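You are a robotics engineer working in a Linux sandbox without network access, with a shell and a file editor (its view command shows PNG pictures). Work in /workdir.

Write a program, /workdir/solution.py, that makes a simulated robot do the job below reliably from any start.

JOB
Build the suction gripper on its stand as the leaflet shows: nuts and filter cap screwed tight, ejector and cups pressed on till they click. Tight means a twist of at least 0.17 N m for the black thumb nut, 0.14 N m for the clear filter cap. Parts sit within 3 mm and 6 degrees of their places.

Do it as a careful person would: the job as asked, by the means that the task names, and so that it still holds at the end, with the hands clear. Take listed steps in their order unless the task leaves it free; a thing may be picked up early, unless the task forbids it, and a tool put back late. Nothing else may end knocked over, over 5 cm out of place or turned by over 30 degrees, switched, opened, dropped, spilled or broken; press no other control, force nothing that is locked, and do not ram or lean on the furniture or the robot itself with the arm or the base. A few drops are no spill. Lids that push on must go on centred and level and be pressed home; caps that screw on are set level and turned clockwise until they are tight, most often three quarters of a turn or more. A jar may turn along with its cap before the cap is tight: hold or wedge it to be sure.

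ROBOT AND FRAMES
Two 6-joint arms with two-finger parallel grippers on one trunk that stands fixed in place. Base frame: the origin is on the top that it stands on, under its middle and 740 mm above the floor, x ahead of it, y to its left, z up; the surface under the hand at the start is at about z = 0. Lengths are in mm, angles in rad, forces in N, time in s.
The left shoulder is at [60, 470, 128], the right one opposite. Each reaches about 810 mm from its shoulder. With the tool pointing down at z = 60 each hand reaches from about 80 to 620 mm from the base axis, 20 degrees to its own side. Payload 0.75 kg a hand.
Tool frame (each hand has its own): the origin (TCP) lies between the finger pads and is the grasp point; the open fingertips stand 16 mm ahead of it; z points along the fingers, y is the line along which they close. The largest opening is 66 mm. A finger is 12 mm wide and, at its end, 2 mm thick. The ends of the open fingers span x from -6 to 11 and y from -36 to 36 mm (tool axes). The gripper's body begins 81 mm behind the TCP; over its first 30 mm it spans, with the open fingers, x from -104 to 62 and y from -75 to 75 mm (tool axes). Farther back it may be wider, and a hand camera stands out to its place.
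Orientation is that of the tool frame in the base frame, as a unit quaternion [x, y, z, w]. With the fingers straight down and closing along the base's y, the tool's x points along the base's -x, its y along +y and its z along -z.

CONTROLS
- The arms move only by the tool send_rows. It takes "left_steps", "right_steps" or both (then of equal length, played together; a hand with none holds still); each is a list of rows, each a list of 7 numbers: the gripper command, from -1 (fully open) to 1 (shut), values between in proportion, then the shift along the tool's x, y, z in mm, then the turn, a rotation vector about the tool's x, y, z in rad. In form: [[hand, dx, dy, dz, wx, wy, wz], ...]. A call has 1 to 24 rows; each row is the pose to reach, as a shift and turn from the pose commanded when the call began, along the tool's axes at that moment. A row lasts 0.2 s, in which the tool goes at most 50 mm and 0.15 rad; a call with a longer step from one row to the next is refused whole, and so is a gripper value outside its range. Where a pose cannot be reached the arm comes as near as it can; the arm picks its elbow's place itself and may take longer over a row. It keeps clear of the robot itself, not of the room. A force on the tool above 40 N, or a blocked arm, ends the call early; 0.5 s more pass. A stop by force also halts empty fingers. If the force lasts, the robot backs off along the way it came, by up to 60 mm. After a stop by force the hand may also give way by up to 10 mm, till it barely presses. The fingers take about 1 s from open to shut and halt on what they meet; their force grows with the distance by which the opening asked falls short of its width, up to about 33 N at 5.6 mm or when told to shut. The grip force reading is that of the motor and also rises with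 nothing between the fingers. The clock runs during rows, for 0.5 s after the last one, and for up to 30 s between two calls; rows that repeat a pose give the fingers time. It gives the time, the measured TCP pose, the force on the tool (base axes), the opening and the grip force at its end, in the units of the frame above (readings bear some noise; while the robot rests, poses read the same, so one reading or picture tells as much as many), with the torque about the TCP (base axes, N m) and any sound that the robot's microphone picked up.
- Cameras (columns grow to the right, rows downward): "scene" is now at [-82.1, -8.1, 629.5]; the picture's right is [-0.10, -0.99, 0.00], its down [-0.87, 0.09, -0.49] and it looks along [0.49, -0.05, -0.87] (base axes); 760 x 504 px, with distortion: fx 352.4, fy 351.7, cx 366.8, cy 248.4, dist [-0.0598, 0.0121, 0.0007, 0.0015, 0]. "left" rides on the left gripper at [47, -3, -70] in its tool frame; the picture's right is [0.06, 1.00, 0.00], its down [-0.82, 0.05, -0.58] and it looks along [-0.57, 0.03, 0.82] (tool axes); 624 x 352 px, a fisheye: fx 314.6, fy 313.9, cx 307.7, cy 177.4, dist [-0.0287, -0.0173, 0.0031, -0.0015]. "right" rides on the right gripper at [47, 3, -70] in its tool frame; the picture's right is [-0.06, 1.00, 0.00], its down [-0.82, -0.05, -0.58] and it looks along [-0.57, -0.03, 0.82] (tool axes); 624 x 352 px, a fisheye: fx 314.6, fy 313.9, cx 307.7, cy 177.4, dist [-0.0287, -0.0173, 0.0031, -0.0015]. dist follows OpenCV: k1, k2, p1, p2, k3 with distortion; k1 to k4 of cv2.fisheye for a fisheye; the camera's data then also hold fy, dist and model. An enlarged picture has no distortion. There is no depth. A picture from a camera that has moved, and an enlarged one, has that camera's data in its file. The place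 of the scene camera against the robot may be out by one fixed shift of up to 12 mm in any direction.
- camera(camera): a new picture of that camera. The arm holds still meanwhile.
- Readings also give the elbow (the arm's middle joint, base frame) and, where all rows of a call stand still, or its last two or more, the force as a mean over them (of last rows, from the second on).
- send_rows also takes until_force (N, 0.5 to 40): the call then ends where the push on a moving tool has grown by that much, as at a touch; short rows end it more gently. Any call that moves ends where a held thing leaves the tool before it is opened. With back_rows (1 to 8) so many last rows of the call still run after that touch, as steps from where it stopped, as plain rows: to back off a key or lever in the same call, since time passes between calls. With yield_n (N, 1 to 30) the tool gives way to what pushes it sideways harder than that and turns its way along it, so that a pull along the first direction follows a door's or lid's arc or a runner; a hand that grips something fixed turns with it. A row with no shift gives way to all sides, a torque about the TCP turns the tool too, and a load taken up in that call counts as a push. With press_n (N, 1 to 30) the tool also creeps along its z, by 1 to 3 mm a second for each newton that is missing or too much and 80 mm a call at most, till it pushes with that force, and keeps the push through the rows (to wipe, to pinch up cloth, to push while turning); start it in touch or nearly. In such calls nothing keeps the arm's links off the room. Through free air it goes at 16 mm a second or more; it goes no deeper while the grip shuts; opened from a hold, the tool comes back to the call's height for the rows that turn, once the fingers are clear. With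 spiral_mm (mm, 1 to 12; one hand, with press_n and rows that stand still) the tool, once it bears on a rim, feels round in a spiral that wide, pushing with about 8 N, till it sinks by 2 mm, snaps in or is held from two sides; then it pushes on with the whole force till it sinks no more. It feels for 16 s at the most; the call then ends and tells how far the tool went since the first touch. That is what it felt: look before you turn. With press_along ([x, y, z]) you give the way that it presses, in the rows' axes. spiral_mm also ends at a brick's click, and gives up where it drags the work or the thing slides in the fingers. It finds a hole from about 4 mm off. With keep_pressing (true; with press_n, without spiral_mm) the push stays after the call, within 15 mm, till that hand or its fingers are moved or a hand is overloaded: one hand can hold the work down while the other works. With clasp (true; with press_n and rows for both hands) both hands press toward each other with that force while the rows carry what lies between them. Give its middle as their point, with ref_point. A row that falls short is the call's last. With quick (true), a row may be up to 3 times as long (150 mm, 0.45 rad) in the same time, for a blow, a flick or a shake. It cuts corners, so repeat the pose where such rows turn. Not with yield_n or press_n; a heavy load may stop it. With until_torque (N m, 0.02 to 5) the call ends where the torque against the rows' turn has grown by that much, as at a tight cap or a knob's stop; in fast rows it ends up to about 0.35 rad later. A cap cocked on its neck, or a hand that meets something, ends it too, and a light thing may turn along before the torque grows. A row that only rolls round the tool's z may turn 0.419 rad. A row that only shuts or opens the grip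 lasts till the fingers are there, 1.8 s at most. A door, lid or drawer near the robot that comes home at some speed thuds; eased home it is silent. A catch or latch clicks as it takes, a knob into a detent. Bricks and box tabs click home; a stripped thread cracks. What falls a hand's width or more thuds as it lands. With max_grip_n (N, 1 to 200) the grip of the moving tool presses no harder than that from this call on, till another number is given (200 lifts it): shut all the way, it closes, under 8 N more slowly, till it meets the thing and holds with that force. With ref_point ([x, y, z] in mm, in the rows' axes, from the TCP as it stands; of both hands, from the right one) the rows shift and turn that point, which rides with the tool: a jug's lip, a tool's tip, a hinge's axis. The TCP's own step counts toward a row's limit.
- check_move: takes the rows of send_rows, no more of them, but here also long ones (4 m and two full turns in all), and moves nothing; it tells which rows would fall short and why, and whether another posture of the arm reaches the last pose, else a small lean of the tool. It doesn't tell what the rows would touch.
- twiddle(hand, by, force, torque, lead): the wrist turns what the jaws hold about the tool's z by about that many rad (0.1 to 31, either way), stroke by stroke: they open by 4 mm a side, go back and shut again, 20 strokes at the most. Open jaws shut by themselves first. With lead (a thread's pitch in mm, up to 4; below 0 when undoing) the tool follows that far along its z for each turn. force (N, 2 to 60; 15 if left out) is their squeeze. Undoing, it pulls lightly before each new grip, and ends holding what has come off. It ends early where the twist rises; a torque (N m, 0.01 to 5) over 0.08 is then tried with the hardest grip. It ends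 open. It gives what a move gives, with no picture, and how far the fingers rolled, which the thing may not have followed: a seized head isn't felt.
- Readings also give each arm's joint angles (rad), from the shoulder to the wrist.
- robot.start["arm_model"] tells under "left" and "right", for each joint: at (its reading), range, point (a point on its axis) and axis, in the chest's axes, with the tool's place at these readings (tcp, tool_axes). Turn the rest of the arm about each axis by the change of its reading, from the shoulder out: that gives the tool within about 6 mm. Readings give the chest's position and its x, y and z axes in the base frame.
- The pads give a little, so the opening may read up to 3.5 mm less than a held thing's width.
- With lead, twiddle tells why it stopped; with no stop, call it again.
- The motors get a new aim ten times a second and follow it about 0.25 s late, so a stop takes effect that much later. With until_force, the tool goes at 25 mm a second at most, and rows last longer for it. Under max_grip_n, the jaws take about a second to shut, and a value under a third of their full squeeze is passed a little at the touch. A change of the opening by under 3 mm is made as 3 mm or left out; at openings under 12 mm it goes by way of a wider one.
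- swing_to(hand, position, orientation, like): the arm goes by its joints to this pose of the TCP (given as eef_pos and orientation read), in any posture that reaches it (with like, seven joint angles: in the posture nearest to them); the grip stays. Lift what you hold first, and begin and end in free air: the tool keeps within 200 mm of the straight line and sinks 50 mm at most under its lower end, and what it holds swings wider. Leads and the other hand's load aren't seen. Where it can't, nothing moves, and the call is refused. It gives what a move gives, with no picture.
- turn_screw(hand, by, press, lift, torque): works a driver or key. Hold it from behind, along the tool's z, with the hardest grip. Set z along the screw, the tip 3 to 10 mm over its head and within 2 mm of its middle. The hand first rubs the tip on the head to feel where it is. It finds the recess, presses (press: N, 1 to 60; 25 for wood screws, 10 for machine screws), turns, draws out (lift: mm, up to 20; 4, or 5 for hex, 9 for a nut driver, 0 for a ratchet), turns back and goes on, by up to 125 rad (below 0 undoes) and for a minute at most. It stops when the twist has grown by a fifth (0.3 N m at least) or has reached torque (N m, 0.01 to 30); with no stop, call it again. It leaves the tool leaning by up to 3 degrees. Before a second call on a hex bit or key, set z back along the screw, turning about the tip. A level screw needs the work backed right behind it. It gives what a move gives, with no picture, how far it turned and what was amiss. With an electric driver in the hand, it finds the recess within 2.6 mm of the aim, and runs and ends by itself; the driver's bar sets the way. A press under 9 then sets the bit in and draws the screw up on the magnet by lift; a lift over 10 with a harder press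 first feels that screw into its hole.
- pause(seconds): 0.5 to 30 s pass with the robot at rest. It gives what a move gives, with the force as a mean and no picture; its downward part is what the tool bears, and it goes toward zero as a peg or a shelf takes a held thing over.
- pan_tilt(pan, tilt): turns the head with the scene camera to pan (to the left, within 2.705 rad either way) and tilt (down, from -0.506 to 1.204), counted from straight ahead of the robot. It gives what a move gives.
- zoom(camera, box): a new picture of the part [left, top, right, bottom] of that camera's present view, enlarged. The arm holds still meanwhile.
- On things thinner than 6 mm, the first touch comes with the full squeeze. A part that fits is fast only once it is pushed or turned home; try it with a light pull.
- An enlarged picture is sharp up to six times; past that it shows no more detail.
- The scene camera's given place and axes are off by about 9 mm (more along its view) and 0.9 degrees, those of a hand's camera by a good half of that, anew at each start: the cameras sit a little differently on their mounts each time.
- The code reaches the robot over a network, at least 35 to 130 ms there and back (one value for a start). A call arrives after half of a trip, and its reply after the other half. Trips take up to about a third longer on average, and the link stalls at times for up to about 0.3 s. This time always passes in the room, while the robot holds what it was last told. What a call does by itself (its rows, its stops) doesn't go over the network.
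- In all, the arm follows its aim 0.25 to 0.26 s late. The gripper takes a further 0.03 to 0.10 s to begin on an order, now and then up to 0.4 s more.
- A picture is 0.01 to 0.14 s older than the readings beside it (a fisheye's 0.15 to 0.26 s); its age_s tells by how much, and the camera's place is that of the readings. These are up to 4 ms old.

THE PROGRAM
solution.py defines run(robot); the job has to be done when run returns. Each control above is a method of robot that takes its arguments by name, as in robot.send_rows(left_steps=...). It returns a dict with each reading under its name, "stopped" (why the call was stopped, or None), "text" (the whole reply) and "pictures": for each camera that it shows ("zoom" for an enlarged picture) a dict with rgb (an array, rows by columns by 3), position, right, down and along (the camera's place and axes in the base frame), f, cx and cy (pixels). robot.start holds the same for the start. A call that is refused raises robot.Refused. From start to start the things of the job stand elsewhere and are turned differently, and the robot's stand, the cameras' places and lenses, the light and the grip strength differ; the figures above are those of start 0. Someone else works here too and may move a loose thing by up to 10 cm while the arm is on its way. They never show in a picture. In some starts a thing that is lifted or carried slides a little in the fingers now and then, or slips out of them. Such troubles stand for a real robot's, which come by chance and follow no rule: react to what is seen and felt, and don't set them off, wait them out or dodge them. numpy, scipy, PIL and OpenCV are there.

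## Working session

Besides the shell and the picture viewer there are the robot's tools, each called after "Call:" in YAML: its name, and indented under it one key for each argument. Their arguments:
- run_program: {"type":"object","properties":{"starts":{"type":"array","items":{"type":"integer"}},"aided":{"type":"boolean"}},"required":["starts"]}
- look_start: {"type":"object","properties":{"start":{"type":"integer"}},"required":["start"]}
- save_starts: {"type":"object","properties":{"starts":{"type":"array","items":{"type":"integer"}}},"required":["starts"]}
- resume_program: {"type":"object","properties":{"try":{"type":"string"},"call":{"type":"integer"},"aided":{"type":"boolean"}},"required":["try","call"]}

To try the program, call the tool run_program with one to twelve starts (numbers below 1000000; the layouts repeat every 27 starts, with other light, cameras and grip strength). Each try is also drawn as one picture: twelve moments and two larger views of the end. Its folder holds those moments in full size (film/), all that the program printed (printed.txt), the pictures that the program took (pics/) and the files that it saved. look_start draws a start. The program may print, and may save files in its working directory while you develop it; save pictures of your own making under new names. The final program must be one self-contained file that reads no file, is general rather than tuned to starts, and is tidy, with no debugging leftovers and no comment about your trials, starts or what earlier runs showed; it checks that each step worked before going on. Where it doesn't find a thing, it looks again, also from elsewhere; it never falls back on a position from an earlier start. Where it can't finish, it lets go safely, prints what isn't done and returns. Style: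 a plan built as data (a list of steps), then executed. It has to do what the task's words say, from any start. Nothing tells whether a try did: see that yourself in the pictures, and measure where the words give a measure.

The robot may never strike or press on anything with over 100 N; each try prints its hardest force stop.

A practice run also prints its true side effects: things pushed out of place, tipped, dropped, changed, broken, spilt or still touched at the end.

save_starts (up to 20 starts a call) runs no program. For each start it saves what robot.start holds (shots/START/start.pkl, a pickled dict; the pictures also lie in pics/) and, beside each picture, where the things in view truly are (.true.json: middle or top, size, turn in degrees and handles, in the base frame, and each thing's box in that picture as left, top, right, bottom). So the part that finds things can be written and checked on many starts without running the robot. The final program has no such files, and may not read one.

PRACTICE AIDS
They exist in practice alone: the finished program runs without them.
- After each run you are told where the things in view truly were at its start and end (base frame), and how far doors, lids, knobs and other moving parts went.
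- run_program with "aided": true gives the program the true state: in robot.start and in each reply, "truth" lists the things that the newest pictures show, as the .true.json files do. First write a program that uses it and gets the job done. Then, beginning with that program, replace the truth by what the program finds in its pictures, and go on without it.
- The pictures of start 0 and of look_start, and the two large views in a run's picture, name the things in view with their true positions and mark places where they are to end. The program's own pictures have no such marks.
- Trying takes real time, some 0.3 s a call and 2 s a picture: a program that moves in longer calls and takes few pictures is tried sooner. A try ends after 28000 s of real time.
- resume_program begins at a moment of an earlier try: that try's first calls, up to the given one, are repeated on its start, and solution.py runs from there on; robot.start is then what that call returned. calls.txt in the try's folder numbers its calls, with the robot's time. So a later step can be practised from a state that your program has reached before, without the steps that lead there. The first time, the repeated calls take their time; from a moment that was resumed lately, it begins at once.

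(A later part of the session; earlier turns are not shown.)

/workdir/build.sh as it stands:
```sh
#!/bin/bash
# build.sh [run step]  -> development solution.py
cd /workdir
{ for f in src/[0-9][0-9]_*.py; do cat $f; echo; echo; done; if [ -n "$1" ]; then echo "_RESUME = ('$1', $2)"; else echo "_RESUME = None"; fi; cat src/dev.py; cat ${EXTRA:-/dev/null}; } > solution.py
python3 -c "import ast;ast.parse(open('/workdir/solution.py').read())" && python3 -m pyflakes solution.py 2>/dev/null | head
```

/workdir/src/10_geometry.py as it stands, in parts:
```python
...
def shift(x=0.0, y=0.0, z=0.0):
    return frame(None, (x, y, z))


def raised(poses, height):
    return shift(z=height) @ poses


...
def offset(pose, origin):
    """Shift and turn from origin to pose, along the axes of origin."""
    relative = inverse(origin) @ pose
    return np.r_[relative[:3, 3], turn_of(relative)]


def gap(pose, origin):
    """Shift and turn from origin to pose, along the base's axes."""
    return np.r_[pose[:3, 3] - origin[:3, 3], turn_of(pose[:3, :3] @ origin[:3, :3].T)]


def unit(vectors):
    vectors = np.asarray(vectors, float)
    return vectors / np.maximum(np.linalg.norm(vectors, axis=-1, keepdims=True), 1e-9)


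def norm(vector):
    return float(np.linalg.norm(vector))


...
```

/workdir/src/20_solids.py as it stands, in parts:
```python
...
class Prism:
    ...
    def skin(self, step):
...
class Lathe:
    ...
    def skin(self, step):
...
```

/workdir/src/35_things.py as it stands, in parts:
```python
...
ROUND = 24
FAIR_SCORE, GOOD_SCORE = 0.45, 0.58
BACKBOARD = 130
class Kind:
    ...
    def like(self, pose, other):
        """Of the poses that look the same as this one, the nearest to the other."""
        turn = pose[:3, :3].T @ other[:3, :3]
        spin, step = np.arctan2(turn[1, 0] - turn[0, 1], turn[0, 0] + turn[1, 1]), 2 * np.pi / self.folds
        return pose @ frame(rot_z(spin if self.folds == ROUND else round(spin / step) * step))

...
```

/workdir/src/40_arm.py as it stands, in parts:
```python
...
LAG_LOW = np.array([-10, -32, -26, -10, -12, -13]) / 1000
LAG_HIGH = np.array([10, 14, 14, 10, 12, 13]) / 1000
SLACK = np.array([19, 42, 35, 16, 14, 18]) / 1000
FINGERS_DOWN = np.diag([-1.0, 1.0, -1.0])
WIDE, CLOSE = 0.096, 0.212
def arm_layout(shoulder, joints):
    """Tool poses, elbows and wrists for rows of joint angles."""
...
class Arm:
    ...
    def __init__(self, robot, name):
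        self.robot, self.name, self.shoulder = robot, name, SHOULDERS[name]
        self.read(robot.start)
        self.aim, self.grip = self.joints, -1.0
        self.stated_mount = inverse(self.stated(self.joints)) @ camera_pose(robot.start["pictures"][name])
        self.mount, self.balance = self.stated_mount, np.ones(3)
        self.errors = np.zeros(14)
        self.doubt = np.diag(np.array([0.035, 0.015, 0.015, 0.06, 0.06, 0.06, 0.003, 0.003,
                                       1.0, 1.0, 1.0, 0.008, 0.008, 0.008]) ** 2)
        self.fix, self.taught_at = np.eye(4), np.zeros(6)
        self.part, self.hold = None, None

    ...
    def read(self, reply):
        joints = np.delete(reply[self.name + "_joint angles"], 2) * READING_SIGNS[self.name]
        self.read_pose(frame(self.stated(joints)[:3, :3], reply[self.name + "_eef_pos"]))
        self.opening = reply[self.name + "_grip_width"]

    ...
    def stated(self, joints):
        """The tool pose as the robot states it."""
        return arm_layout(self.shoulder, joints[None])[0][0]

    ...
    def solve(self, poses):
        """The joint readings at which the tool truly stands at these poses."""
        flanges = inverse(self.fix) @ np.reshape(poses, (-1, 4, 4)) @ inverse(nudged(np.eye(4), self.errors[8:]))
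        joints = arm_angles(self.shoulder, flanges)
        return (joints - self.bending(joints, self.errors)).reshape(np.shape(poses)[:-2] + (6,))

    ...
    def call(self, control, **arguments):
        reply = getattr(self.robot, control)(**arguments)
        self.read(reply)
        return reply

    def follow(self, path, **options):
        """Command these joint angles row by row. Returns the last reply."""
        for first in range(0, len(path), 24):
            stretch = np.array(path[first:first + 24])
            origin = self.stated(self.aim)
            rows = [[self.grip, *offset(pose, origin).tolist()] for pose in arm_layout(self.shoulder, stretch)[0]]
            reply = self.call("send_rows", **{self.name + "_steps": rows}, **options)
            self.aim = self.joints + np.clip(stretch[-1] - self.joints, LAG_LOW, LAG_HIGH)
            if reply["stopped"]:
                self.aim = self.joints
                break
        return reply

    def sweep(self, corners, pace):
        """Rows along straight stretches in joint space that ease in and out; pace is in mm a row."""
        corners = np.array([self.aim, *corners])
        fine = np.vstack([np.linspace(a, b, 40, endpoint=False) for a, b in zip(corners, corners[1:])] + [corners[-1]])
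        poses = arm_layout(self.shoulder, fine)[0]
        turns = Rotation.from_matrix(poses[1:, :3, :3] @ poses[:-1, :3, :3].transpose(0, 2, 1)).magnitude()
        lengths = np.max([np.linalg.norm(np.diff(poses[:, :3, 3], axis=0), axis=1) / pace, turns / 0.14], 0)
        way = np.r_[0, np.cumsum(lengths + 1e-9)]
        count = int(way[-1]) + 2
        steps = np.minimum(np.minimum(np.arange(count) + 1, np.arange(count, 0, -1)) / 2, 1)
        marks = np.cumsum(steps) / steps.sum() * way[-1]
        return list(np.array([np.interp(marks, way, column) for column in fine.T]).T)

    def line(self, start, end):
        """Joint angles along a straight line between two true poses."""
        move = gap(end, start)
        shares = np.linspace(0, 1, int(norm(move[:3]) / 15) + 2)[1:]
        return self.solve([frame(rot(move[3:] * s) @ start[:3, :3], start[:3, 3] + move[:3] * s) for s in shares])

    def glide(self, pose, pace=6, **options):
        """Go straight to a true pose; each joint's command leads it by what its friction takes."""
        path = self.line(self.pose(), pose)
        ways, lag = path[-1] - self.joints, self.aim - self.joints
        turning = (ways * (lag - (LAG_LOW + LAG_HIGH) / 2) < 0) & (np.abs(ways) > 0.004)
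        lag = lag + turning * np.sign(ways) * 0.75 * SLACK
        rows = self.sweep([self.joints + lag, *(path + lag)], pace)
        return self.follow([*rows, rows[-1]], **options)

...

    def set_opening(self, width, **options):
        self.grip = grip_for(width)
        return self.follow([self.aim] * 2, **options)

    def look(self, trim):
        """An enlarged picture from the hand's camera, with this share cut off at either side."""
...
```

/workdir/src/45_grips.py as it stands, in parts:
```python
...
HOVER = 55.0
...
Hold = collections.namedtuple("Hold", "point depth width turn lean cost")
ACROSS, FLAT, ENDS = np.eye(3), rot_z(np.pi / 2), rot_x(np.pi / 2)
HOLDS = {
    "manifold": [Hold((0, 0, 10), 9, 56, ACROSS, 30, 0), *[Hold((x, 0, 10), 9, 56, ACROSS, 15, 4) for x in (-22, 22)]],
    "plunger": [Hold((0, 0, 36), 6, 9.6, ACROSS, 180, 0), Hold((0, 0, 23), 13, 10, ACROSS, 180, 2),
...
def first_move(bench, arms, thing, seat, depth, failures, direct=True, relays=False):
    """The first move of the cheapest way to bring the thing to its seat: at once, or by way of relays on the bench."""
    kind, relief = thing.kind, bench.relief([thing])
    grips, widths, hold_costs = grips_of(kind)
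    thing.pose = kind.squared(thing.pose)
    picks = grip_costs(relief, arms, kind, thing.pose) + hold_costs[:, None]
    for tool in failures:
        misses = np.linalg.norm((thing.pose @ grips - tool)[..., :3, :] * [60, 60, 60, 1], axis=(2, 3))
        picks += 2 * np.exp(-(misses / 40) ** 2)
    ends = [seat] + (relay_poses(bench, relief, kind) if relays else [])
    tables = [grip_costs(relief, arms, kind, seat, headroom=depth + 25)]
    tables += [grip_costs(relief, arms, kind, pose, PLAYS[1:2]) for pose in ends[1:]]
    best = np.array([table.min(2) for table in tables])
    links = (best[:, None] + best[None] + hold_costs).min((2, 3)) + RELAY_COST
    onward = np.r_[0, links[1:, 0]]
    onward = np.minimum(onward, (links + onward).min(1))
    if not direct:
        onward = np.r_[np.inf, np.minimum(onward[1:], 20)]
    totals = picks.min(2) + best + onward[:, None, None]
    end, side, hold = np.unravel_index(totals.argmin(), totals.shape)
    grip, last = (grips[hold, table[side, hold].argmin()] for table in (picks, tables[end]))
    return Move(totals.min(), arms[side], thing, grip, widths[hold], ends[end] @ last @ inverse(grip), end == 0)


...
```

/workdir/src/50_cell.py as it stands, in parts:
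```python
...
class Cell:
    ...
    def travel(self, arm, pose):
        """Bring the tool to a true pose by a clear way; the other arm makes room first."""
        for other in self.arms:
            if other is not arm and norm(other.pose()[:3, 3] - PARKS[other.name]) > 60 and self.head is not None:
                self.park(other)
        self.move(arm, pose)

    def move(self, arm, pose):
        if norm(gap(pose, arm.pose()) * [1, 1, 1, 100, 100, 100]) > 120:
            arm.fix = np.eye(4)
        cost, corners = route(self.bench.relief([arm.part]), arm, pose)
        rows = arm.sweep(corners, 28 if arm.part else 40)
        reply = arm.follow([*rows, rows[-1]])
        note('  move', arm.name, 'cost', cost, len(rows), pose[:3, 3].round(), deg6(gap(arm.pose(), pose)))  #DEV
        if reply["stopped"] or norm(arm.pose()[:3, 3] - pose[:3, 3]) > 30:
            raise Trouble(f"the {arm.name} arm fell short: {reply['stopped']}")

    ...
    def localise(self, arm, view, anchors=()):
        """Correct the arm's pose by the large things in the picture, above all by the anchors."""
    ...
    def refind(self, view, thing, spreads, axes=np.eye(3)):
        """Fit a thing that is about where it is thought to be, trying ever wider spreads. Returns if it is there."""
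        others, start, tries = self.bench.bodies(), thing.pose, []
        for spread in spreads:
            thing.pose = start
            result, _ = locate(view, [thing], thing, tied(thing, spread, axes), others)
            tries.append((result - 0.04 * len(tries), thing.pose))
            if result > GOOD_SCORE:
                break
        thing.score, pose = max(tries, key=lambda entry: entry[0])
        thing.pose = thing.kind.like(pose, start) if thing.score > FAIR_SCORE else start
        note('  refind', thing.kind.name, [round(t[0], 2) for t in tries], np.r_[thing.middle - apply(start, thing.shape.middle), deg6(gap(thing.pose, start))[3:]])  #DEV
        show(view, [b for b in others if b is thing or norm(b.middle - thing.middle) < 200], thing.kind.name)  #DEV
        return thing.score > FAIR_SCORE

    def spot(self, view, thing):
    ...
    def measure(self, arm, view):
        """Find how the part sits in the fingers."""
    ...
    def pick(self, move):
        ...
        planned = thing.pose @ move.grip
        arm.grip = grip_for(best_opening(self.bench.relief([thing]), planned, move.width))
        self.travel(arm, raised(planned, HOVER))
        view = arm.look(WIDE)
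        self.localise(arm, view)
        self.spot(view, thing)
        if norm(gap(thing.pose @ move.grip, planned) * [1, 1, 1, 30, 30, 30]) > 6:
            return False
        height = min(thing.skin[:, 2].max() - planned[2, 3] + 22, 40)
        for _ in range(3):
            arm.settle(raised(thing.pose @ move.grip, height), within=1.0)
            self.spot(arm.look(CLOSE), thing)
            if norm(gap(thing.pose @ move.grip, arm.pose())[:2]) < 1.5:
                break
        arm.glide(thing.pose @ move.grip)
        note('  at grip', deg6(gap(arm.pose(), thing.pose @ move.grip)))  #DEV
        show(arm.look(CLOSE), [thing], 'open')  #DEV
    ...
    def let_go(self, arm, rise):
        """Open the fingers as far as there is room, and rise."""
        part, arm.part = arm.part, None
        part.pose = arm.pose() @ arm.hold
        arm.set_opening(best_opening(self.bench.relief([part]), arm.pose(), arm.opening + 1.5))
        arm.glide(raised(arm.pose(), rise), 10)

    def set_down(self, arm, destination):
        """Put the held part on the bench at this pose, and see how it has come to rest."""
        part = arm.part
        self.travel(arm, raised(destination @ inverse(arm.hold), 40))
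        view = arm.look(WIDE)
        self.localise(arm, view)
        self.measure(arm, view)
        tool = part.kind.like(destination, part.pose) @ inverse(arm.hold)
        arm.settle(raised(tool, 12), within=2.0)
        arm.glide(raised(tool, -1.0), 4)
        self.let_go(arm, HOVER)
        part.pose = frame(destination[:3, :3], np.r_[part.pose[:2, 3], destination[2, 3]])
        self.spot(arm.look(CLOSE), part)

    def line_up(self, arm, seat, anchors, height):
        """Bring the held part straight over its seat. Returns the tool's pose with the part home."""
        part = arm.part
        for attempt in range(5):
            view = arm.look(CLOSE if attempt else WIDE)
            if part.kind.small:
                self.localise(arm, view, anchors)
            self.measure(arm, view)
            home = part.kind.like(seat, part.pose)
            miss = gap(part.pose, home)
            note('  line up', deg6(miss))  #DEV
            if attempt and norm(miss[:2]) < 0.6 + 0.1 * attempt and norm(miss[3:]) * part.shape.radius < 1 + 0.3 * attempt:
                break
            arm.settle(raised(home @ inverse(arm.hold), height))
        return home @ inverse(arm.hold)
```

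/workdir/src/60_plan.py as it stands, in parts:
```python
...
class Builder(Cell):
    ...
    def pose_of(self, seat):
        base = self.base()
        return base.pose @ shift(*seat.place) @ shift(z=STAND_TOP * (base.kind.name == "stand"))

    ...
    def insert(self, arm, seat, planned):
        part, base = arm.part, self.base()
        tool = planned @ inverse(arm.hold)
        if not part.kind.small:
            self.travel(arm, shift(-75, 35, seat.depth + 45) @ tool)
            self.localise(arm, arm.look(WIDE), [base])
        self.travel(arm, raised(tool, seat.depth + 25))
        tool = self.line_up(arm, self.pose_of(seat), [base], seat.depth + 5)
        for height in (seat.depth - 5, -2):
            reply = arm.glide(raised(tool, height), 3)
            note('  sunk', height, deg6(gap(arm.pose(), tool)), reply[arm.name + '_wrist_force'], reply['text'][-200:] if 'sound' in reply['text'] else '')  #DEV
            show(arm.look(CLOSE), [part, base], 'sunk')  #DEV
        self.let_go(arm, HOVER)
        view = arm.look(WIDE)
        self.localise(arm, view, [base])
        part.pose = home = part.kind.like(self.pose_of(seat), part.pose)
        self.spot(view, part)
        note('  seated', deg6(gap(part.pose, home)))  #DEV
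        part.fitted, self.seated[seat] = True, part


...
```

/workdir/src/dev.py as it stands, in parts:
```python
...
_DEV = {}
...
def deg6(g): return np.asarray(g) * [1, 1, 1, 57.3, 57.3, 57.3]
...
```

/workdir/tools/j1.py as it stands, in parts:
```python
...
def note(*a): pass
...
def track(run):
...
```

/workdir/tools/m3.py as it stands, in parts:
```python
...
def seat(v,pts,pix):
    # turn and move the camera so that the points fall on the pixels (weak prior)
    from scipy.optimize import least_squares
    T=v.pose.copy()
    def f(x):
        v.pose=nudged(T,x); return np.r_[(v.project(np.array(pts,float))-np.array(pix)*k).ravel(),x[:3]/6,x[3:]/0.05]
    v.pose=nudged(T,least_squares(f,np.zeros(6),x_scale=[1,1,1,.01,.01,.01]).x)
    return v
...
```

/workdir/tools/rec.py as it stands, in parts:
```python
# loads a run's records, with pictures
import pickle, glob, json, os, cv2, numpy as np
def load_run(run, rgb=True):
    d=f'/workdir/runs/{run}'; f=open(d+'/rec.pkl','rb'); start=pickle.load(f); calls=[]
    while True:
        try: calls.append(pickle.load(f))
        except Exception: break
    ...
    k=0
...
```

Call:
run_program:
  starts: [0]

```text
start 0: the program ran to its end; ended at 80 s after 80 calls; force stops 0; side effects: none; picture: runs/015_start0/film.png
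truly, at the start (base frame, mm): blue manifold middle [228.0, 283.0, 23.0], turned -70.0 degrees; keeper plate middle [372.0, 337.0, 16.0], turned -95.0 degrees; white filter middle [394.0, -463.0, 11.0], turned 176.0 degrees; brass plunger middle [378.0, -38.0, 28.0], turned 132.0 degrees; brass plunger middle [69.0, -18.0, 28.0], turned -166.0 degrees; brass plunger middle [410.0, -103.0, 28.0], turned -139.0 degrees; brass plunger middle [275.0, -398.0, 28.0], turned -137.0 degrees; black thumb nut middle [186.0, -165.0, 8.0], turned 23.0 degrees; black thumb nut middle [204.0, -49.0, 8.0], turned 32.0 degrees; clear filter cap middle [470.0, -174.0, 18.0], turned 10.0 degrees; vacuum ejector middle [95.0, -278.0, 9.0], turned -141.0 degrees; red suction cup middle [201.0, -1.0, 10.0], turned 153.0 degrees; red suction cup middle [331.0, -416.0, 10.0], turned 6.0 degrees; red suction cup middle [213.0, -123.0, 10.0], turned -35.0 degrees; red suction cup middle [159.0, -59.0, 10.0], turned -91.0 degrees; keeper rest middle [372.0, 337.0, 6.0], turned -95.0 degrees
truly, at the end (base frame, mm): blue manifold middle [228.0, 283.0, 23.0], turned -70.0 degrees; keeper plate middle [372.0, 337.0, 16.0], turned -95.0 degrees; brass plunger middle [378.0, -38.0, 28.0], turned 132.0 degrees; brass plunger middle [69.0, -18.0, 28.0], turned -166.0 degrees; brass plunger middle [410.0, -103.0, 28.0], turned -139.0 degrees; brass plunger middle [275.0, -398.0, 28.0], turned -137.0 degrees; black thumb nut middle [186.0, -165.0, 8.0], turned 23.0 degrees; black thumb nut middle [204.0, -49.0, 8.0], turned 32.0 degrees; clear filter cap middle [470.0, -174.0, 18.0], turned 10.0 degrees; vacuum ejector middle [95.0, -278.0, 9.0], turned -141.0 degrees; red suction cup middle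 [201.0, -1.0, 10.0], turned 153.0 degrees; red suction cup middle [331.0, -416.0, 10.0], turned 6.0 degrees; red suction cup middle [213.0, -123.0, 10.0], turned -35.0 degrees; red suction cup middle [159.0, -59.0, 10.0], turned -91.0 degrees; keeper rest middle [372.0, 337.0, 6.0], turned -95.0 degrees; plunger holder middle [260.0, -260.0, 9.0], turned -90.0 degrees
[-1,*offset(p,origin).tolist()] for p in P]); a.aim=np.array(path[-1])
    ~~~~~~^^^^^^^^^^^^^^^^^^^^^^^^^^^^^^^^^^^^^^^^^^^^^^^^^^^^^^^^^^^^^^^^^^^^^^
  File "solution.py", line 1006, in call
    reply = getattr(self.robot, control)(**arguments)
  File "solution.py", line 1585, in call
    r = getattr(s._r, name)(**kw); s.t = r.get('time', s.t)
           ~~~~~~~~~~~~^^
Refused: row 2 steps farther than a row can; nothing moved
```

```bash
cd /workdir; sed 's/^\[[^]]*\] //' runs/015_start0/log.txt
```

```text
down 2mm steps
  0.1  -3.2   5.3   0.0  -6.1   0.2 |   0.2 -11.9  18.8   7.0 -18.4  -5.8 | [ 1.4 -0.5 -0.6]
 -0.1  -0.2   0.1   0.0  -8.8  -0.1 |   0.3 -12.1  26.3   7.0 -16.6  -5.7 | [2.1 1.1 1.5]
  0.1   2.3   4.2  -0.0  -4.6   0.1 |   0.2 -14.9  29.5   7.0 -19.0  -5.8 | [2.1 1.3 1. ]
  0.3  -0.5   9.5   0.0  -8.0   0.3 |  -0.1 -14.8  27.3   7.0 -17.9  -6.1 | [1.9 1.2 0.4]
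 -0.1  -1.0  11.2   0.0 -10.1  -0.0 |  -0.0 -14.0  23.3   7.0 -14.7  -6.1 | [ 1.9  1.1 -0.4]
  0.2   1.9  -0.3   0.0  -2.6   0.2 |  -0.3 -16.1  30.6   7.0 -18.9  -6.3 | [2.  1.7 0.7]
 -0.2  -0.3  18.2  -0.0 -11.9  -0.2 |  -0.1 -15.9  19.3   7.0 -13.8  -6.1 | [ 1.7  0.6 -2.6]
 -0.0  -1.7   9.3  -0.0  -7.6  -2.0 |  -0.0 -14.3  16.8   7.0 -12.9  -4.0 | [ 1.6  0.3 -2.5]
  0.3   2.3   3.0   0.0  -5.3   0.3 |  -0.4 -16.6  20.5   7.0 -14.3  -4.4 | [ 1.6  0.8 -2.6]
  0.0   1.6  -2.1   0.0   0.5   0.0 |  -0.4 -18.1  29.1   7.0 -21.4  -4.4 | [ 1.7  1.1 -0.8]
  0.0  -2.9  12.1  -0.0 -12.2   0.0 |  -0.4 -15.1  23.5   7.0 -15.8  -4.4 | [ 1.7  1.1 -0.9]
 -0.3   1.8  -0.2  -0.0  -0.6  -0.3 |  -0.1 -16.7  30.0   7.0 -21.7  -4.1 | [1.9 1.2 0.2]
  0.1   0.2   2.0   0.0  -5.2   0.1 |  -0.2 -16.7  34.3   7.0 -23.0  -4.2 | [2.1 1.8 1.5]
  0.3  -2.1  16.7   0.0 -13.6   0.3 |  -0.5 -14.3  23.8   7.0 -15.9  -4.5 | [ 1.7  1.2 -0.4]
 -0.2   2.4   2.5  -0.0  -2.9  -0.2 |  -0.3 -16.3  27.3   7.0 -19.4  -4.3 | [ 1.8  1.2 -0.4]
 -0.3   1.1   4.7  -0.0  -5.8  -0.3 |  -0.0 -17.0  28.5   7.0 -19.9  -4.0 | [ 2.   1.3 -0.4]
  0.3   0.7   9.8   0.0  -8.5   0.3 |  -0.3 -17.2  24.6   7.0 -17.8  -4.3 | [ 1.7  1.  -1.7]
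 -0.1  -1.6   3.5  -0.0  -5.9  -0.1 |  -0.2 -15.1  26.8   7.0 -18.2  -4.2 | [1.9 1.4 0.1]
 -0.3   0.0   9.3  -0.0  -9.3  -0.3 |   0.1 -14.5  23.1   7.0 -15.1  -3.9 | [ 2.   1.2 -0.7]
 -0.1   1.2  -0.9   0.0  -1.4  -0.1 |   0.1 -15.1  29.6   7.0 -19.9  -3.8 | [2.2 1.6 0.9]
up
  0.0  -2.3   6.7  -0.0  -4.4   0.0 |   0.1 -12.8  22.9   7.0 -15.5  -3.9 | [2.  1.1 0.1]
  0.1  -0.6   1.3   0.0  -0.8   0.1 |   0.0 -12.9  16.0   7.0  -8.5  -4.0 | [ 1.9  1.  -2. ]
  0.5   1.5  -2.6   0.0   9.1   0.5 |  -0.5 -15.0  12.9   7.0 -11.3  -4.4 | [ 1.2 -0.1 -4. ]
 -0.3  -0.3  -1.4  -0.0   7.7  -0.3 |  -0.2 -15.2   8.6   7.0 -12.8  -4.2 | [ 0.9 -1.3 -5.4]
 -0.1  -0.2  -2.7  -0.0   3.8  -0.1 |  -0.0 -15.5   5.4   7.0 -10.3  -4.0 | [ 0.9 -1.5 -6.5]
 -0.0   1.8 -13.9  -0.0  11.1  -0.1 |   0.0 -17.7  13.4   7.0 -15.0  -4.0 | [ 1.2 -0.8 -5.3]
  0.1   0.1  -1.6   0.0   3.4   0.1 |  -0.1 -18.2   8.9   7.0 -12.1  -4.1 | [ 1.  -1.1 -6.9]
  0.3  -1.9  -9.4   0.0   9.3   0.3 |  -0.4 -16.6  12.1   7.0 -14.9  -4.4 | [ 0.9 -0.9 -5.1]
 -0.0   2.3  -4.3   0.0   6.0  -0.0 |  -0.4 -19.2  10.2   7.0 -14.4  -4.4 | [ 0.8 -1.2 -7. ]
 -0.1  -1.7   1.8  -0.1   2.9  -2.1 |  -0.3 -17.6   2.1   7.0 -10.8  -2.3 | [ 0.5 -2.1 -8.6]
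  0.3   1.4 -11.9   0.0  10.4   0.3 |  -0.6 -19.2   7.5   7.0 -14.7  -2.6 | [ 0.5 -1.7 -7.8]
 -0.1  -2.9  -9.0   0.0   5.9  -0.1 |  -0.5 -16.4   9.9   7.0 -14.0  -2.5 | [ 0.8 -1.1 -5.6]
  0.2   0.2  -4.4   0.0   4.2  -0.7 |  -0.7 -16.6   7.7   7.0 -11.5  -1.8 | [ 0.7 -1.  -6.4]
 -0.2  -1.2 -12.6   0.0  10.8  -0.1 |  -0.6 -15.3  13.5   7.0 -15.6  -1.6 | [ 0.9 -0.7 -4. ]
  0.1   0.8  -3.7  -0.0   5.9   0.1 |  -0.7 -16.0  10.3   7.0 -14.7  -1.7 | [ 0.7 -1.1 -5.3]
  0.1  -2.0  -6.5  -2.0   3.5   0.2 |  -0.8 -13.8   9.8   9.0 -11.4  -1.8 | [ 1.2 -0.7 -4.3]
  0.2   3.4  -9.0  -0.0   8.6   0.2 |  -1.1 -17.0  11.7   9.0 -13.1  -2.1 | [ 1.1 -0.6 -5.4]
  0.5  -0.2  -7.3   0.0   7.5   0.5 |  -1.6 -16.4  11.7   9.0 -13.7  -2.6 | [ 0.8 -0.6 -5.1]
 -0.3  -1.3  -5.6  -0.0   6.0  -0.3 |  -1.3 -14.6   9.9   9.0 -12.7  -2.3 | [ 0.9 -0.8 -4.7]
  0.2   1.7  -7.9   0.0   7.3   0.2 |  -1.5 -15.8  10.3   9.0 -12.9  -2.5 | [ 0.8 -0.7 -5.2]
waist, rolls
  0.1   0.5  -1.2   0.0   0.7   0.1 |   1.4 -16.3  11.5  12.0 -13.6   0.4
 -0.8  -1.4   2.4   7.0  -1.0   0.2 |   5.2 -14.9   9.1   8.0 -12.6   3.2
  4.3   0.6  -2.1   0.0   0.5   5.3 |   3.9 -15.6  11.3  11.0 -13.1   0.9
  3.5  -0.2   0.4   4.0  -0.2   2.5 |   3.4 -15.3  10.8  10.0 -12.9   1.4
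  1.9   1.4  -2.7   3.0   1.4   0.9 |   4.5 -16.7  13.6  10.0 -14.3   3.5
  3.9  -1.6   2.5  -0.0  -2.9  -0.1 |   3.6 -15.1  11.1  13.0 -11.4   6.6
  0.9   1.0  -1.8   7.0  -2.2   2.0 |   5.6 -16.1  12.9   9.0  -9.2   7.6
  6.7   1.5  -2.3  -0.0   3.8   6.7 |   2.0 -17.6  15.2  12.0 -13.0   4.0
  0.6  -0.8   0.8   5.0   0.0   2.6 |   4.4 -16.8  14.4  10.0 -13.0   4.3
  4.3  -1.2   1.1  -0.0  -1.9   1.3 |   3.0 -15.6  13.3  13.0 -11.1   6.0
  0.4   0.9   0.8   0.0  -6.6   0.4 |  -0.4 -16.5  12.5  10.0  -4.5   2.6
  0.2  -1.0   1.1  -1.0   1.9   0.2 |  -3.6 -15.5  11.4   8.0  -6.4  -0.6
  0.0   0.0  -0.4   0.0   0.4   0.0 |  -6.6 -15.5  11.8   5.0  -6.7  -3.6
 -2.6   2.3  -4.1   0.0   3.8   0.5 |  -7.0 -17.9  15.9   2.0 -10.5  -7.0
 -0.3  -1.9   3.7  -9.0  -1.7  -2.3 |  -9.7 -15.9  12.3   8.0  -8.7  -7.7
 -6.4   1.2  -2.1   0.0   2.9  -6.4 |  -6.3 -17.1  14.3   5.0 -11.6  -4.3
 -2.0   0.3  -0.6   0.0   0.2  -2.0 |  -7.3 -17.4  14.9   2.0 -11.9  -5.4
 -1.8  -1.8   2.7  -9.0  -3.0  -3.8 |  -8.5 -15.7  12.2   8.0  -8.9  -4.5
 -5.0  -3.1   5.4  -0.0  -4.3  -7.0 |  -6.5 -12.6   6.8   5.0  -4.6  -0.5
 -2.8   1.8  -2.8   0.0   1.0  -2.8 |  -6.7 -14.4   9.6   2.0  -5.6  -0.7
 -2.0   0.5  -1.5  -8.0   5.0  -2.0 |  -7.8 -14.9  11.1   7.0 -10.6  -1.8
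 -4.5  -1.2   1.8   0.0  -1.6  -4.5 |  -6.3 -13.7   9.3   4.0  -9.0  -0.3
 -4.3  -0.4   1.4  -0.0  -1.0  -4.3 |  -4.9 -13.3   7.9   1.0  -8.0   1.1
  0.1   1.8  -3.3  -9.0   3.6   0.1 |  -8.0 -15.0  11.2   7.0 -11.6  -2.0
wait
 -0.2   0.2  -0.7  -0.0   0.5  -0.2 |  -7.8 -15.2  11.9   7.0 -12.1  -1.8
 -0.4  -0.6   0.7   0.0  -1.1   0.7 |  -7.5 -14.6  11.2   7.0 -11.0  -2.5
 -0.4  -0.1  -0.6  -0.0   0.6  -0.4 |  -7.1 -14.6  11.8   7.0 -11.6  -2.0
repeat fast
 -6.7  -3.0  19.2   9.0 -12.6  -3.6 | [-1.1  1.9  4.2]
 -5.2  -6.8  22.2   2.0 -15.8  -4.2 | [-1.7  2.1  3.1]
 -4.3  -3.3  17.1   2.0 -10.2  -4.3 | [-1.2  2.   3.4]
 -7.3   3.2   6.0   7.0  -0.6  -8.3 | [-1.9  1.9  3.5]
 -4.6   2.0   8.8   2.0  -3.2   1.3 | [-1.5  1.8  3.7]
repeat slow
 -4.1  -2.5  15.4   5.0  -9.3  -2.0 | [-0.6  1.6  3.3]
 -6.3   1.1   9.7   3.0  -2.2  -2.3 | [-2.   2.4  3.5]
 -6.8  -1.5  13.9   5.0  -6.8  -3.8 | [-1.9  2.3  3.4]
 -6.6  -0.1  13.2   3.0  -5.5  -5.6 | [-2.1  2.5  3.9]
 -6.3   3.8   8.0   2.0   0.8  -2.3 | [-2.1  2.7  4.4]
dither
Traceback (most recent call last):
  File "solution.py", line 1642, in run
    try: _run(R)
         ~~~~^^^
  File "solution.py", line 1675, in _run
    cmd([g+amp*(-1)**i*(1-i/16) for i in range(17)]); note(f(a.aim-a.joints),'|',gap(a.pose(),a.stated(g))[:3])
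    ~~~^^^^^^^^^^^^^^^^^^^^^^^^^^^^^^^^^^^^^^^^^^^^^
  File "solution.py", line 1649, in cmd
    a.call('send_rows',right_steps=[[-1,*offset(p,origin).tolist()] for p in P]); a.aim=np.array(path[-1])
    ~~~~~~^^^^^^^^^^^^^^^^^^^^^^^^^^^^^^^^^^^^^^^^^^^^^^^^^^^^^^^^^^^^^^^^^^^^^^
  File "solution.py", line 1006, in call
    reply = getattr(self.robot, control)(**arguments)
  File "solution.py", line 1585, in call
    r = getattr(s._r, name)(**kw); s.t = r.get('time', s.t)
Refused: row 2 steps farther than a row can; nothing moved
```

```bash
cd /workdir; python3 - <<'E'
exec(open('/workdir/tools/j1.py').read().split("if __name__")[0])
o=track('015_start0')['right']
np.set_printoptions(precision=0,formatter={'float':lambda x:'%5.0f'%x})
st,C=load_run('015_start0',False); R={n:r for n,_,_,r in C}
for p,e in zip(o,o[1:]):
    if e['n']<=24 or 43<=e['n']<=56 or e['n']>=70: print('%3d'%e['n'],'draw',(e['raw']-p['raw'])*1000,'dcmd',(e['path'][-1]-p['path'][-1])*1000,'lag',(e['path'][-1]-e['raw'])*1000,R[e['n']]['right_eef_pos'],R[e['n']]['right_wrist_force'])
print(o[5]['raw']*1000)
E
python3 tools/j1.py 014_start0 left 30 70 | cut -c1-150
```

```text
  3 draw [    0     0    -2     0    -2     0] dcmd [    0     0     0     0     0     0] lag [   -0   -14    23     7   -21    -6] [251.4, 19.5, 149.4] [-1.1, -2.9, -0.5]
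  4 draw [    0     0     0     0    -9     0] dcmd [    0    -0     8     0    -7    -0] lag [   -0   -14    31     7   -19    -6] [252.1, 21.1, 149.5] [0.1, 0.6, 0.6]
  5 draw [    0     0     9     0    -7     0] dcmd [    0    -0     7     0    -7     0] lag [   -0   -15    29     7   -19    -6] [252.1, 21.3, 147.0] [0.1, 0.9, 1.0]
  6 draw [    0     0     9     0    -8     0] dcmd [    0    -0     7     0    -7     0] lag [   -0   -15    28     7   -18    -6] [251.9, 21.2, 144.4] [-0.1, 2.1, 0.1]
  7 draw [    0     0     7     0    -7     0] dcmd [    0    -0     7     0    -7    -0] lag [   -0   -15    28     7   -18    -6] [251.9, 21.1, 141.6] [0.5, 1.7, 0.7]
  8 draw [    0     0     5     0    -6     0] dcmd [    0    -0     7     0    -7    -0] lag [   -0   -15    30     7   -19    -6] [252.0, 21.7, 140.7] [0.2, 1.4, 1.1]
  9 draw [    0     0    16     0   -10     0] dcmd [    0    -0     7    -0    -7     0] lag [   -0   -16    21     7   -16    -6] [251.7, 20.6, 135.4] [1.2, 2.8, 0.5]
 10 draw [    0     0     7     0    -7    -2] dcmd [    0    -0     7     0    -7    -0] lag [   -0   -16    21     7   -15    -4] [251.6, 20.3, 133.5] [0.8, 3.1, 1.0]
 11 draw [    0     0     7     0    -7     0] dcmd [    0    -0     7     0    -7     0] lag [   -0   -16    20     7   -15    -4] [251.6, 20.8, 131.4] [1.0, 2.4, 0.8]
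 12 draw [    0     0     2     0    -2     0] dcmd [    0     0     7    -0    -7    -0] lag [   -0   -16    25     7   -20    -4] [251.7, 21.1, 131.2] [0.0, 0.1, 0.5]
 13 draw [    0     0     5     0    -8     0] dcmd [    0     0     6    -0    -7     0] lag [   -0   -16    26     7   -18    -4] [251.7, 21.1, 129.1] [1.1, 1.1, 2.3]
 14 draw [    0     0     5     0    -4     0] dcmd [    0     0     6     0    -7    -0] lag [   -0   -15    28     7   -21    -4] [251.9, 21.2, 128.2] [0.4, 1.8, 0.8]
 15 draw [    0     0     2     0    -5     0] dcmd [    0     0     6     0    -6    -0] lag [   -0   -15    32     7   -22    -4] [252.1, 21.8, 127.5] [0.3, 2.3, 0.5]
 16 draw [    0     0    12     0   -11     0] dcmd [    0     0     6    -0    -6     0] lag [   -0   -15    26     7   -18    -4] [251.7, 21.2, 123.6] [0.2, -1.0, 0.0]
 17 draw [    0     2     7     0    -7     0] dcmd [    0     0     6    -0    -6     0] lag [   -0   -16    25     7   -17    -4] [251.8, 21.2, 121.6] [0.7, 1.2, 0.8]
 18 draw [    0     0     5     0    -5     0] dcmd [    0     0     6     0    -6    -0] lag [   -0   -16    26     7   -18    -4] [252.0, 21.3, 119.6] [0.8, 1.2, 0.5]
 19 draw [    0     0    12     0   -10     0] dcmd [    0     0     6    -0    -6     0] lag [   -0   -16    20     7   -15    -4] [251.7, 21.0, 116.3] [0.6, 2.0, 0.9]
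 20 draw [    0     0     0     0    -4     0] dcmd [    0     1     6    -0    -6     0] lag [   -0   -15    26     7   -17    -4] [251.9, 21.4, 116.1] [-0.1, 1.0, 0.8]
 21 draw [    0     0     9     0    -9     0] dcmd [    0     1     6    -0    -6     0] lag [   -0   -14    22     7   -14    -4] [252.0, 21.2, 113.3] [0.8, 1.4, 0.4]
 22 draw [    0     0     2     0    -3     0] dcmd [    0     1     6    -0    -6    -0] lag [   -0   -14    26     7   -17    -4] [252.2, 21.6, 112.9] [-0.6, 1.1, 0.9]
 23 draw [    0     0     2     0    -2     0] dcmd [    0     0     0     0     0     0] lag [   -0   -14    24     7   -15    -4] [252.0, 21.1, 112.1] [-0.4, 1.2, 1.1]
 24 draw [    0     0     0     0     0     0] dcmd [    0    -1    -6     0     6     0] lag [   -0   -14    18     7    -9    -4] [251.9, 21.0, 112.0] [0.8, 1.1, 0.3]
 43 draw [    0     0     0     0     0     0] dcmd [    3    -0     0     3    -0     3] lag [    1   -16     9    12   -12    -0] [250.8, 19.4, 144.9] [-0.8, -1.7, -1.7]
 44 draw [    0     0     0     7     0     1] dcmd [    3     0     0     3     0     3] lag [    4   -16     9     8   -12     2] [249.8, 19.5, 144.9] [-0.1, -2.0, -0.5]
 45 draw [    3     0    -1     0     0     4] dcmd [    3     0    -0     3     0     3] lag [    4   -16    10    11   -12     1] [247.8, 20.6, 145.2] [-0.9, -0.8, 0.3]
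 46 draw [    4     0     0     4     0     3] dcmd [    3     0     0     3    -0     3] lag [    3   -16    10    10   -12     1] [245.3, 21.5, 145.2] [-0.7, -1.1, 0.3]
 47 draw [    1     0     0     3     0     0] dcmd [    3    -0     0     3     0     3] lag [    5   -16    10    10   -12     4] [243.9, 22.3, 145.3] [-0.2, -1.2, -0.8]
 48 draw [    4     0    -2     0     0     0] dcmd [    3     0     0     3     0     3] lag [    4   -16    12    13   -12     7] [242.0, 23.1, 145.4] [0.3, -0.3, -0.2]
 49 draw [    1     0     0     7    -3     2] dcmd [    3     0     0     3     0     3] lag [    6   -16    12     9    -9     8] [240.5, 24.5, 145.4] [-0.3, 1.9, -0.4]
 50 draw [    7     0     0     0     3     7] dcmd [    3    -0     0     3     0     3] lag [    2   -16    12    12   -12     4] [237.1, 25.4, 145.3] [-0.5, -3.5, -1.8]
 51 draw [    0     0     0     5     0     2] dcmd [    3    -0     0     3    -0     3] lag [    5   -16    12    10   -12     5] [235.8, 25.7, 145.5] [-0.7, -1.1, -0.1]
 52 draw [    6     0    -2     0     0     3] dcmd [    3     0    -0     3     0     3] lag [    2   -16    14    13   -12     5] [233.7, 26.6, 145.8] [0.8, -1.1, 0.1]
 53 draw [    0     0     2     0    -7     0] dcmd [   -3     0     0    -3     0    -3] lag [   -1   -16    12    10    -5     2] [233.9, 27.8, 145.1] [1.5, 3.1, 0.6]
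 54 draw [    0     0     0    -1     2     0] dcmd [   -3     0     0    -3     0    -3] lag [   -4   -16    12     8    -7    -1] [233.8, 27.2, 145.3] [-0.9, 0.1, -0.8]
 55 draw [    0     0     0     0     0     0] dcmd [   -3     0     0    -3     0    -3] lag [   -7   -16    12     5    -7    -4] [233.8, 27.2, 145.4] [-0.6, 0.5, 0.0]
 56 draw [   -4     0     2     0     0    -1] dcmd [   -3    -0     0    -3    -0    -3] lag [   -6   -16    10     2    -7    -6] [235.1, 26.8, 145.4] [0.2, 1.3, -0.6]
 70 draw [   12   -14    64    10   -68    14] dcmd [   12    -2    70    12   -68    12] lag [   -7    -2    16     9   -11    -4] [248.9, 21.9, 134.2] [-0.6, 0.6, 1.1]
 71 draw [   -2     4    -3     7     3     0] dcmd [    0     0     0     0     0     0] lag [   -5    -6    19     2   -14    -4] [248.3, 22.1, 133.1] [-0.8, 0.2, 0.2]
 72 draw [   -2    -2     1     0    -3    -1] dcmd [    0     0     0     0     0     0] lag [   -3    -4    18     2   -11    -3] [248.8, 22.0, 133.4] [-0.5, 0.5, 0.5]
 73 draw [    4    -5     9    -5    -9     5] dcmd [    0     0     0     0     0     0] lag [   -7     1     9     7    -2    -8] [248.1, 21.9, 133.5] [-0.7, -0.6, 0.7]
 74 draw [   -2     0    -2     5     3    -9] dcmd [    0     0     0     0     0     0] lag [   -5     1    11     2    -5     1] [248.5, 21.8, 133.7] [0.6, -0.3, 0.5]
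 75 draw [    0     3    -1    -3     2     4] dcmd [    0     0     0     0     0     0] lag [   -5    -2    12     5    -7    -3] [249.4, 21.6, 133.3] [-0.6, 0.4, 0.4]
 76 draw [    2    -3     3     2    -5     0] dcmd [    0     0     0     0     0     0] lag [   -7     1     9     3    -2    -3] [248.0, 22.4, 133.5] [0.0, 0.9, 0.2]
 77 draw [    0     3    -3    -2     3     1] dcmd [    0     0     0     0     0     0] lag [   -7    -2    12     5    -5    -4] [248.1, 22.3, 133.4] [0.7, 1.0, 1.0]
 78 draw [    0    -1     0     2    -1     2] dcmd [    0     0     0     0     0     0] lag [   -7    -1    12     3    -4    -6] [247.9, 22.5, 133.9] [-0.9, 0.5, 1.4]
 79 draw [    0    -4     3     1    -4    -3] dcmd [    0     0     0     0     0     0] lag [   -7     3     9     2    -0    -3] [247.9, 22.7, 134.4] [-0.3, 0.8, 1.3]
[ 1201   649   885    -7  1613   307]
 30  9 q [ -108  2257  1157] dq [  250  -451   845    42  -280  -620] lag [   10    -8    -4   -18     6     3] F [    2    -2     0]
 32  7 q [  -74  2282  1094] dq [   20    35    25    15   -63   -10] lag [    7     5     5   -18    -1     4] F [    0    -1     1]
 33  6 q [  -80  2275  1098] dq [    1    -6    -7   -15     4    14] lag [    6     4     4   -17     3     5] F [    1    -0     1]
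 35 10 q [   19  2327   942] dq [    3    99    51    19  -156   -25] lag [   -1     6     6   -20    -1     4] F [    0    -0     1]
 37  2 q [   21  2327   943] dq [   -1     2     0    -4     1    -1] lag [    0     4     5   -16    -2     5] F [    0    -0     7]
 39  9 q [ -126  2250  1150] dq [    2  -147   -77    -3   207     6] lag [    0   -10   -24   -20    11    14] F [    0    -1    -5]
 41 11 q [  408  1447  1454] dq [ -355   535  -803    -4   303    17] lag [   -3    -7   -24   -18    10    11] F [   -1     3    -4]
 43  6 q [  646  1109  1550] dq [  104   238  -339    11    96   114] lag [    2    -8   -19   -17     2    10] F [   -3     3    -5]
 45  7 q [  663  1134  1490] dq [    2    17    26     2   -60     5] lag [    9     2     8   -10    -6    -9] F [   -1    -0     7]
 46  6 q [  661  1138  1489] dq [   -1    -2     3    -7    -1    -4] lag [    8    -6     2   -12    -1    -2] F [   -2    -2     7]
 47  6 q [  658  1136  1490] dq [    3    -2    -1     3     2     4] lag [    5    -9    -1   -16     1    -1] F [    1    -1    -2]
 48  6 q [  658  1129  1497] dq [   -3     0    -8    -3     7     0] lag [    7   -11     5   -15    -4     1] F [   -0    -1    -2]
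 49  6 q [  654  1135  1491] dq [    3    -4     6     1    -6     5] lag [    3   -10     0   -17     0    -3] F [    1     0    -2]
 51  8 q [  666  1128  1500] dq [   -7    12    -7    11     9   -12] lag [   13     3     6   -12    -7    -3] F [   -1     1     7]
 52  6 q [  667  1126  1496] dq [    7     1    -2    -7    -4    12] lag [    9    -6     4   -15    -1    -6] F [    0    -3     4]
 53  6 q [  659  1135  1498] dq [   -0    -9     9    -2     2    -3] lag [    6    -4    -6   -15     1    -5] F [    1    -1    -2]
 54  6 q [  666  1115  1511] dq [   -2     7   -20    -2    13    -3] lag [    6   -12     8   -13    -9    -2] F [    0    -0    -2]
 55  6 q [  658  1129  1497] dq [   -0    -8    14    -0   -14     4] lag [    5    -8    -1   -13     1    -4] F [    0    -1    -2]
 57  8 q [  674  1117  1510] dq [   -2    16   -12    11    13    -6] lag [   10     1     9    -9    -7    -7] F [    0    -1     9]
 58  6 q [  673  1118  1508] dq [    1    -1     1    -2    -1    -6] lag [    7    -8     6   -15    -3     3] F [    0    -2     4]
 59  6 q [  659  1133  1498] dq [   -1   -13    15    -3   -10    12] lag [    6    -1   -10   -16    10    -3] F [    0    -1    -1]
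 60  6 q [  669  1112  1517] dq [    3     9   -21    -4    19     1] lag [    2    -9     2   -13    -2    -5] F [   -0    -0    -2]
 61  6 q [  668  1112  1516] dq [   -7    -1    -0     5    -1    -3] lag [    7   -11     4   -17    -3    -3] F [    0    -1    -2]
 63 11 q [  679  1107  1520] dq [    0    11    -5     0     4    -5] lag [    6    24    14   -20   -21    -3] F [   -4     6    20]
 65  8 q [  701  1128  1479] dq [   -4    22    21    -3   -41    -3] lag [    9    17    21   -18   -27    -0] F [   -2     2    20]
 67  2 q [  724  1136  1464] dq [    3    23     8     0   -15    -2] lag [    6    -5    13   -18   -13     1] F [   -1    -0     9]
 68  9 q [  694  1047  1594] dq [    3   -30   -89    -2   130    10] lag [    4   -30   -13   -16     1     2] F [   -1     1    -1]
 70 24 q [  764   768  1458] dq [  149    71  -278  -208  -136 -2878] lag [    6    -7    -4   -19    -8    -8] F [   -4     4    -0]
```

```bash
cd /workdir; python3 - <<'E'
p='src/40_arm.py'; s=open(p).read()
s=s.replace('''SLACK = np.array([19, 42, 35, 16, 14, 18]) / 1000
''','''SLACK = np.array([19, 44, 38, 17, 16, 18]) / 1000
DEAD_BAND = np.array([10, 24, 17, 7, 6, 7]) / 1000
''')
s=s.replace('''        self.aim, self.grip = self.joints, -1.0
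''','''        self.aim, self.grip, self.back = self.joints, -1.0, SLACK
''')
old=s[s.index('    def follow(self, path'):s.index('    def sweep(self')]
s=s.replace(old,'''    def follow(self, path, **options):
        """Command these joint angles row by row. Returns the last reply."""
        rows = []
        for before, after in zip([self.aim, *path], path):
            step = offset(self.stated(after), self.stated(before))
            rows += list(np.linspace(before, after, int(max(norm(step[:3]) / 46, norm(step[3:]) / 0.145)) + 2)[1:])
        for first in range(0, len(rows), 24):
            stretch, origin = np.array(rows[first:first + 24]), self.stated(self.aim)
            steps = [[self.grip, *offset(pose, origin).tolist()] for pose in arm_layout(self.shoulder, stretch)[0]]
            reply = self.call("send_rows", **{self.name + "_steps": steps}, **options)
            self.aim = self.joints + np.clip(stretch[-1] - self.joints, LAG_LOW, LAG_HIGH)
            if reply["stopped"]:
                self.aim = self.joints
                break
        return reply

''')
old=s[s.index('    def glide(self'):s.index('    def set_opening')]
s=s.replace(old,'''    def come_down(self, corners, pace):
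        """Sweep along these joint angles, and end with every joint bearing against its friction as self.back says."""
        rows = self.sweep([*corners[:-1], corners[-1] + self.back], pace)
        return self.follow([*rows, *(corners[-1] + self.back * share for share in (0.8, 0.55, 0.3, 0.1, 0))])

    def bear_for(self, pose):
        """Let each joint bear the way that it turns when the tool sinks on this pose."""
        rise = self.solve(raised(pose, 12)) - self.solve(pose)
        self.back = np.where(np.abs(rise) > 0.003, np.sign(rise), [1, -1, -1, 1, 1, 1]) * np.maximum(np.abs(rise), SLACK)

    def settle(self, pose, within=0.6):
        """Come down again and again on a true pose, correcting the command, till the tool stands there."""
        for gain in (1.0, 0.9, 0.6, 0.6):
            if norm(gap(self.pose(), pose) * [1, 1, 0.25, 30, 30, 15]) < within:
                break
            self.come_down([self.aim + gain * (self.solve(pose) - self.joints)], 15)
            note('   settle', deg6(gap(self.pose(), pose)))  #DEV

    def glide(self, pose, pace=6, **options):
        """Go straight to a true pose; the command of a joint that has to turn round first crosses its dead band."""
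        path = self.line(self.pose(), pose)
        ways = path[-1] - self.joints
        turning = (ways * self.back > 0) & (np.abs(ways) > 0.006)
        lag = self.aim - self.joints + turning * np.sign(ways) * DEAD_BAND
        self.back = np.where(turning, -self.back, self.back)
        rows = self.sweep([self.joints + lag, *(path + lag)], pace)
        return self.follow([*rows, rows[-1]], **options)

    def push(self, force, rows=3, **options):
        """Press straight down with this force."""
        pose = self.pose()
        down = offset(self.stated(self.solve(raised(pose, -10))), self.stated(self.solve(pose)))[:3]
        return self.follow([self.aim] * rows, press_n=force, press_along=unit(down).tolist(), **options)

''')
open(p,'w').write(s)

p='src/50_cell.py'; s=open(p).read()
s=s.replace('''        rows = arm.sweep(corners, 28 if arm.part else 40)
        reply = arm.follow([*rows, rows[-1]])
        note('  move', arm.name, 'cost', cost, len(rows), pose''','''        arm.bear_for(raised(pose, -25))
        reply = arm.come_down(corners, 28 if arm.part else 40)
        note('  move', arm.name, 'cost', cost, pose''')
s=s.replace('''            tries.append((result - 0.04 * len(tries), thing.pose))
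            if result > GOOD_SCORE:
                break
        thing.score, pose = max(tries, key=lambda entry: entry[0])
        thing.pose = thing.kind.like(pose, start) if thing.score > FAIR_SCORE else start''','''            tries.append((result - 0.04 * len(tries), thing.pose))
            if result > FAIR_SCORE:
                break
        thing.score, pose = max(tries, key=lambda entry: entry[0])
        thing.pose = thing.kind.like(pose, start) if thing.score > POOR_SCORE else start''')
s=s.replace("        return thing.score > FAIR_SCORE\n","        return thing.score > POOR_SCORE\n")
s=s.replace("height = min(thing.skin[:, 2].max() - planned[2, 3] + 22, 40)","height = min(thing.skin[:, 2].max() - planned[2, 3] + 25, 42)")
s=s.replace("if attempt and norm(miss[:2]) < 0.6 + 0.1 * attempt and norm(miss[3:]) * part.shape.radius < 1 + 0.3 * attempt:","if attempt and norm(miss[:2]) < 0.6 + 0.2 * attempt and norm(miss[3:]) * part.shape.radius < 1 + 0.3 * attempt:")
open(p,'w').write(s)
p='src/35_things.py'; s=open(p).read()
s=s.replace('FAIR_SCORE, GOOD_SCORE = 0.45, 0.58','POOR_SCORE, FAIR_SCORE, GOOD_SCORE = 0.34, 0.45, 0.58'); open(p,'w').write(s)
p='src/45_grips.py'; s=open(p).read()
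s=s.replace('[Hold((0, 0, 10), 9, 56, ACROSS, 30, 0), *[Hold((x, 0, 10), 9, 56, ACROSS, 15, 4)','[Hold((0, 0, 10), 11.5, 56, ACROSS, 30, 0), *[Hold((x, 0, 10), 11.5, 56, ACROSS, 15, 4)')
open(p,'w').write(s)

p='src/60_plan.py'; s=open(p).read()
old=s[s.index("        self.travel(arm, raised(tool, seat.depth + 25))"):s.index("        self.let_go(arm, HOVER)")]
s=s.replace(old,'''        self.travel(arm, raised(tool, seat.depth + 30))
        wrong = _DEV.setdefault('offs', [0, 1.5, 0, 2.5]).pop(0) if seat.part == 'plunger' else 0  #DEV
        tool = self.line_up(arm, self.pose_of(seat) @ shift(wrong * 0.7, wrong * 0.7), [base], seat.depth + 10)
        reply = arm.glide(raised(tool, seat.depth + 1), 3)
        note('  near', deg6(gap(arm.pose(), tool)), reply[arm.name + '_wrist_force'])  #DEV
        view = arm.look(CLOSE); self.localise(arm, view, [base]); self.measure(arm, view); note('  seen', deg6(gap(part.pose, part.kind.like(self.pose_of(seat), part.pose))))  #DEV
        reply = arm.push(8, spiral_mm=4)
        note('  sunk', deg6(gap(arm.pose(), tool)), reply[arm.name + '_wrist_force'])  #DEV
        view = arm.look(CLOSE); self.localise(arm, view, [base]); self.measure(arm, view); note('  seen', deg6(gap(part.pose, part.kind.like(self.pose_of(seat), part.pose))))  #DEV
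''')
open(p,'w').write(s)
E
sed -i 's/headroom=depth + 25/headroom=depth + 30/' src/45_grips.py
./build.sh 014_start3 3; sed -n 54,58p runs/014_start3/calls.txt
```

```text
54 63.8 s send_rows
55 66.4 s send_rows
56 66.4 s zoom
57 71.7 s send_rows
58 74.2 s send_rows
```

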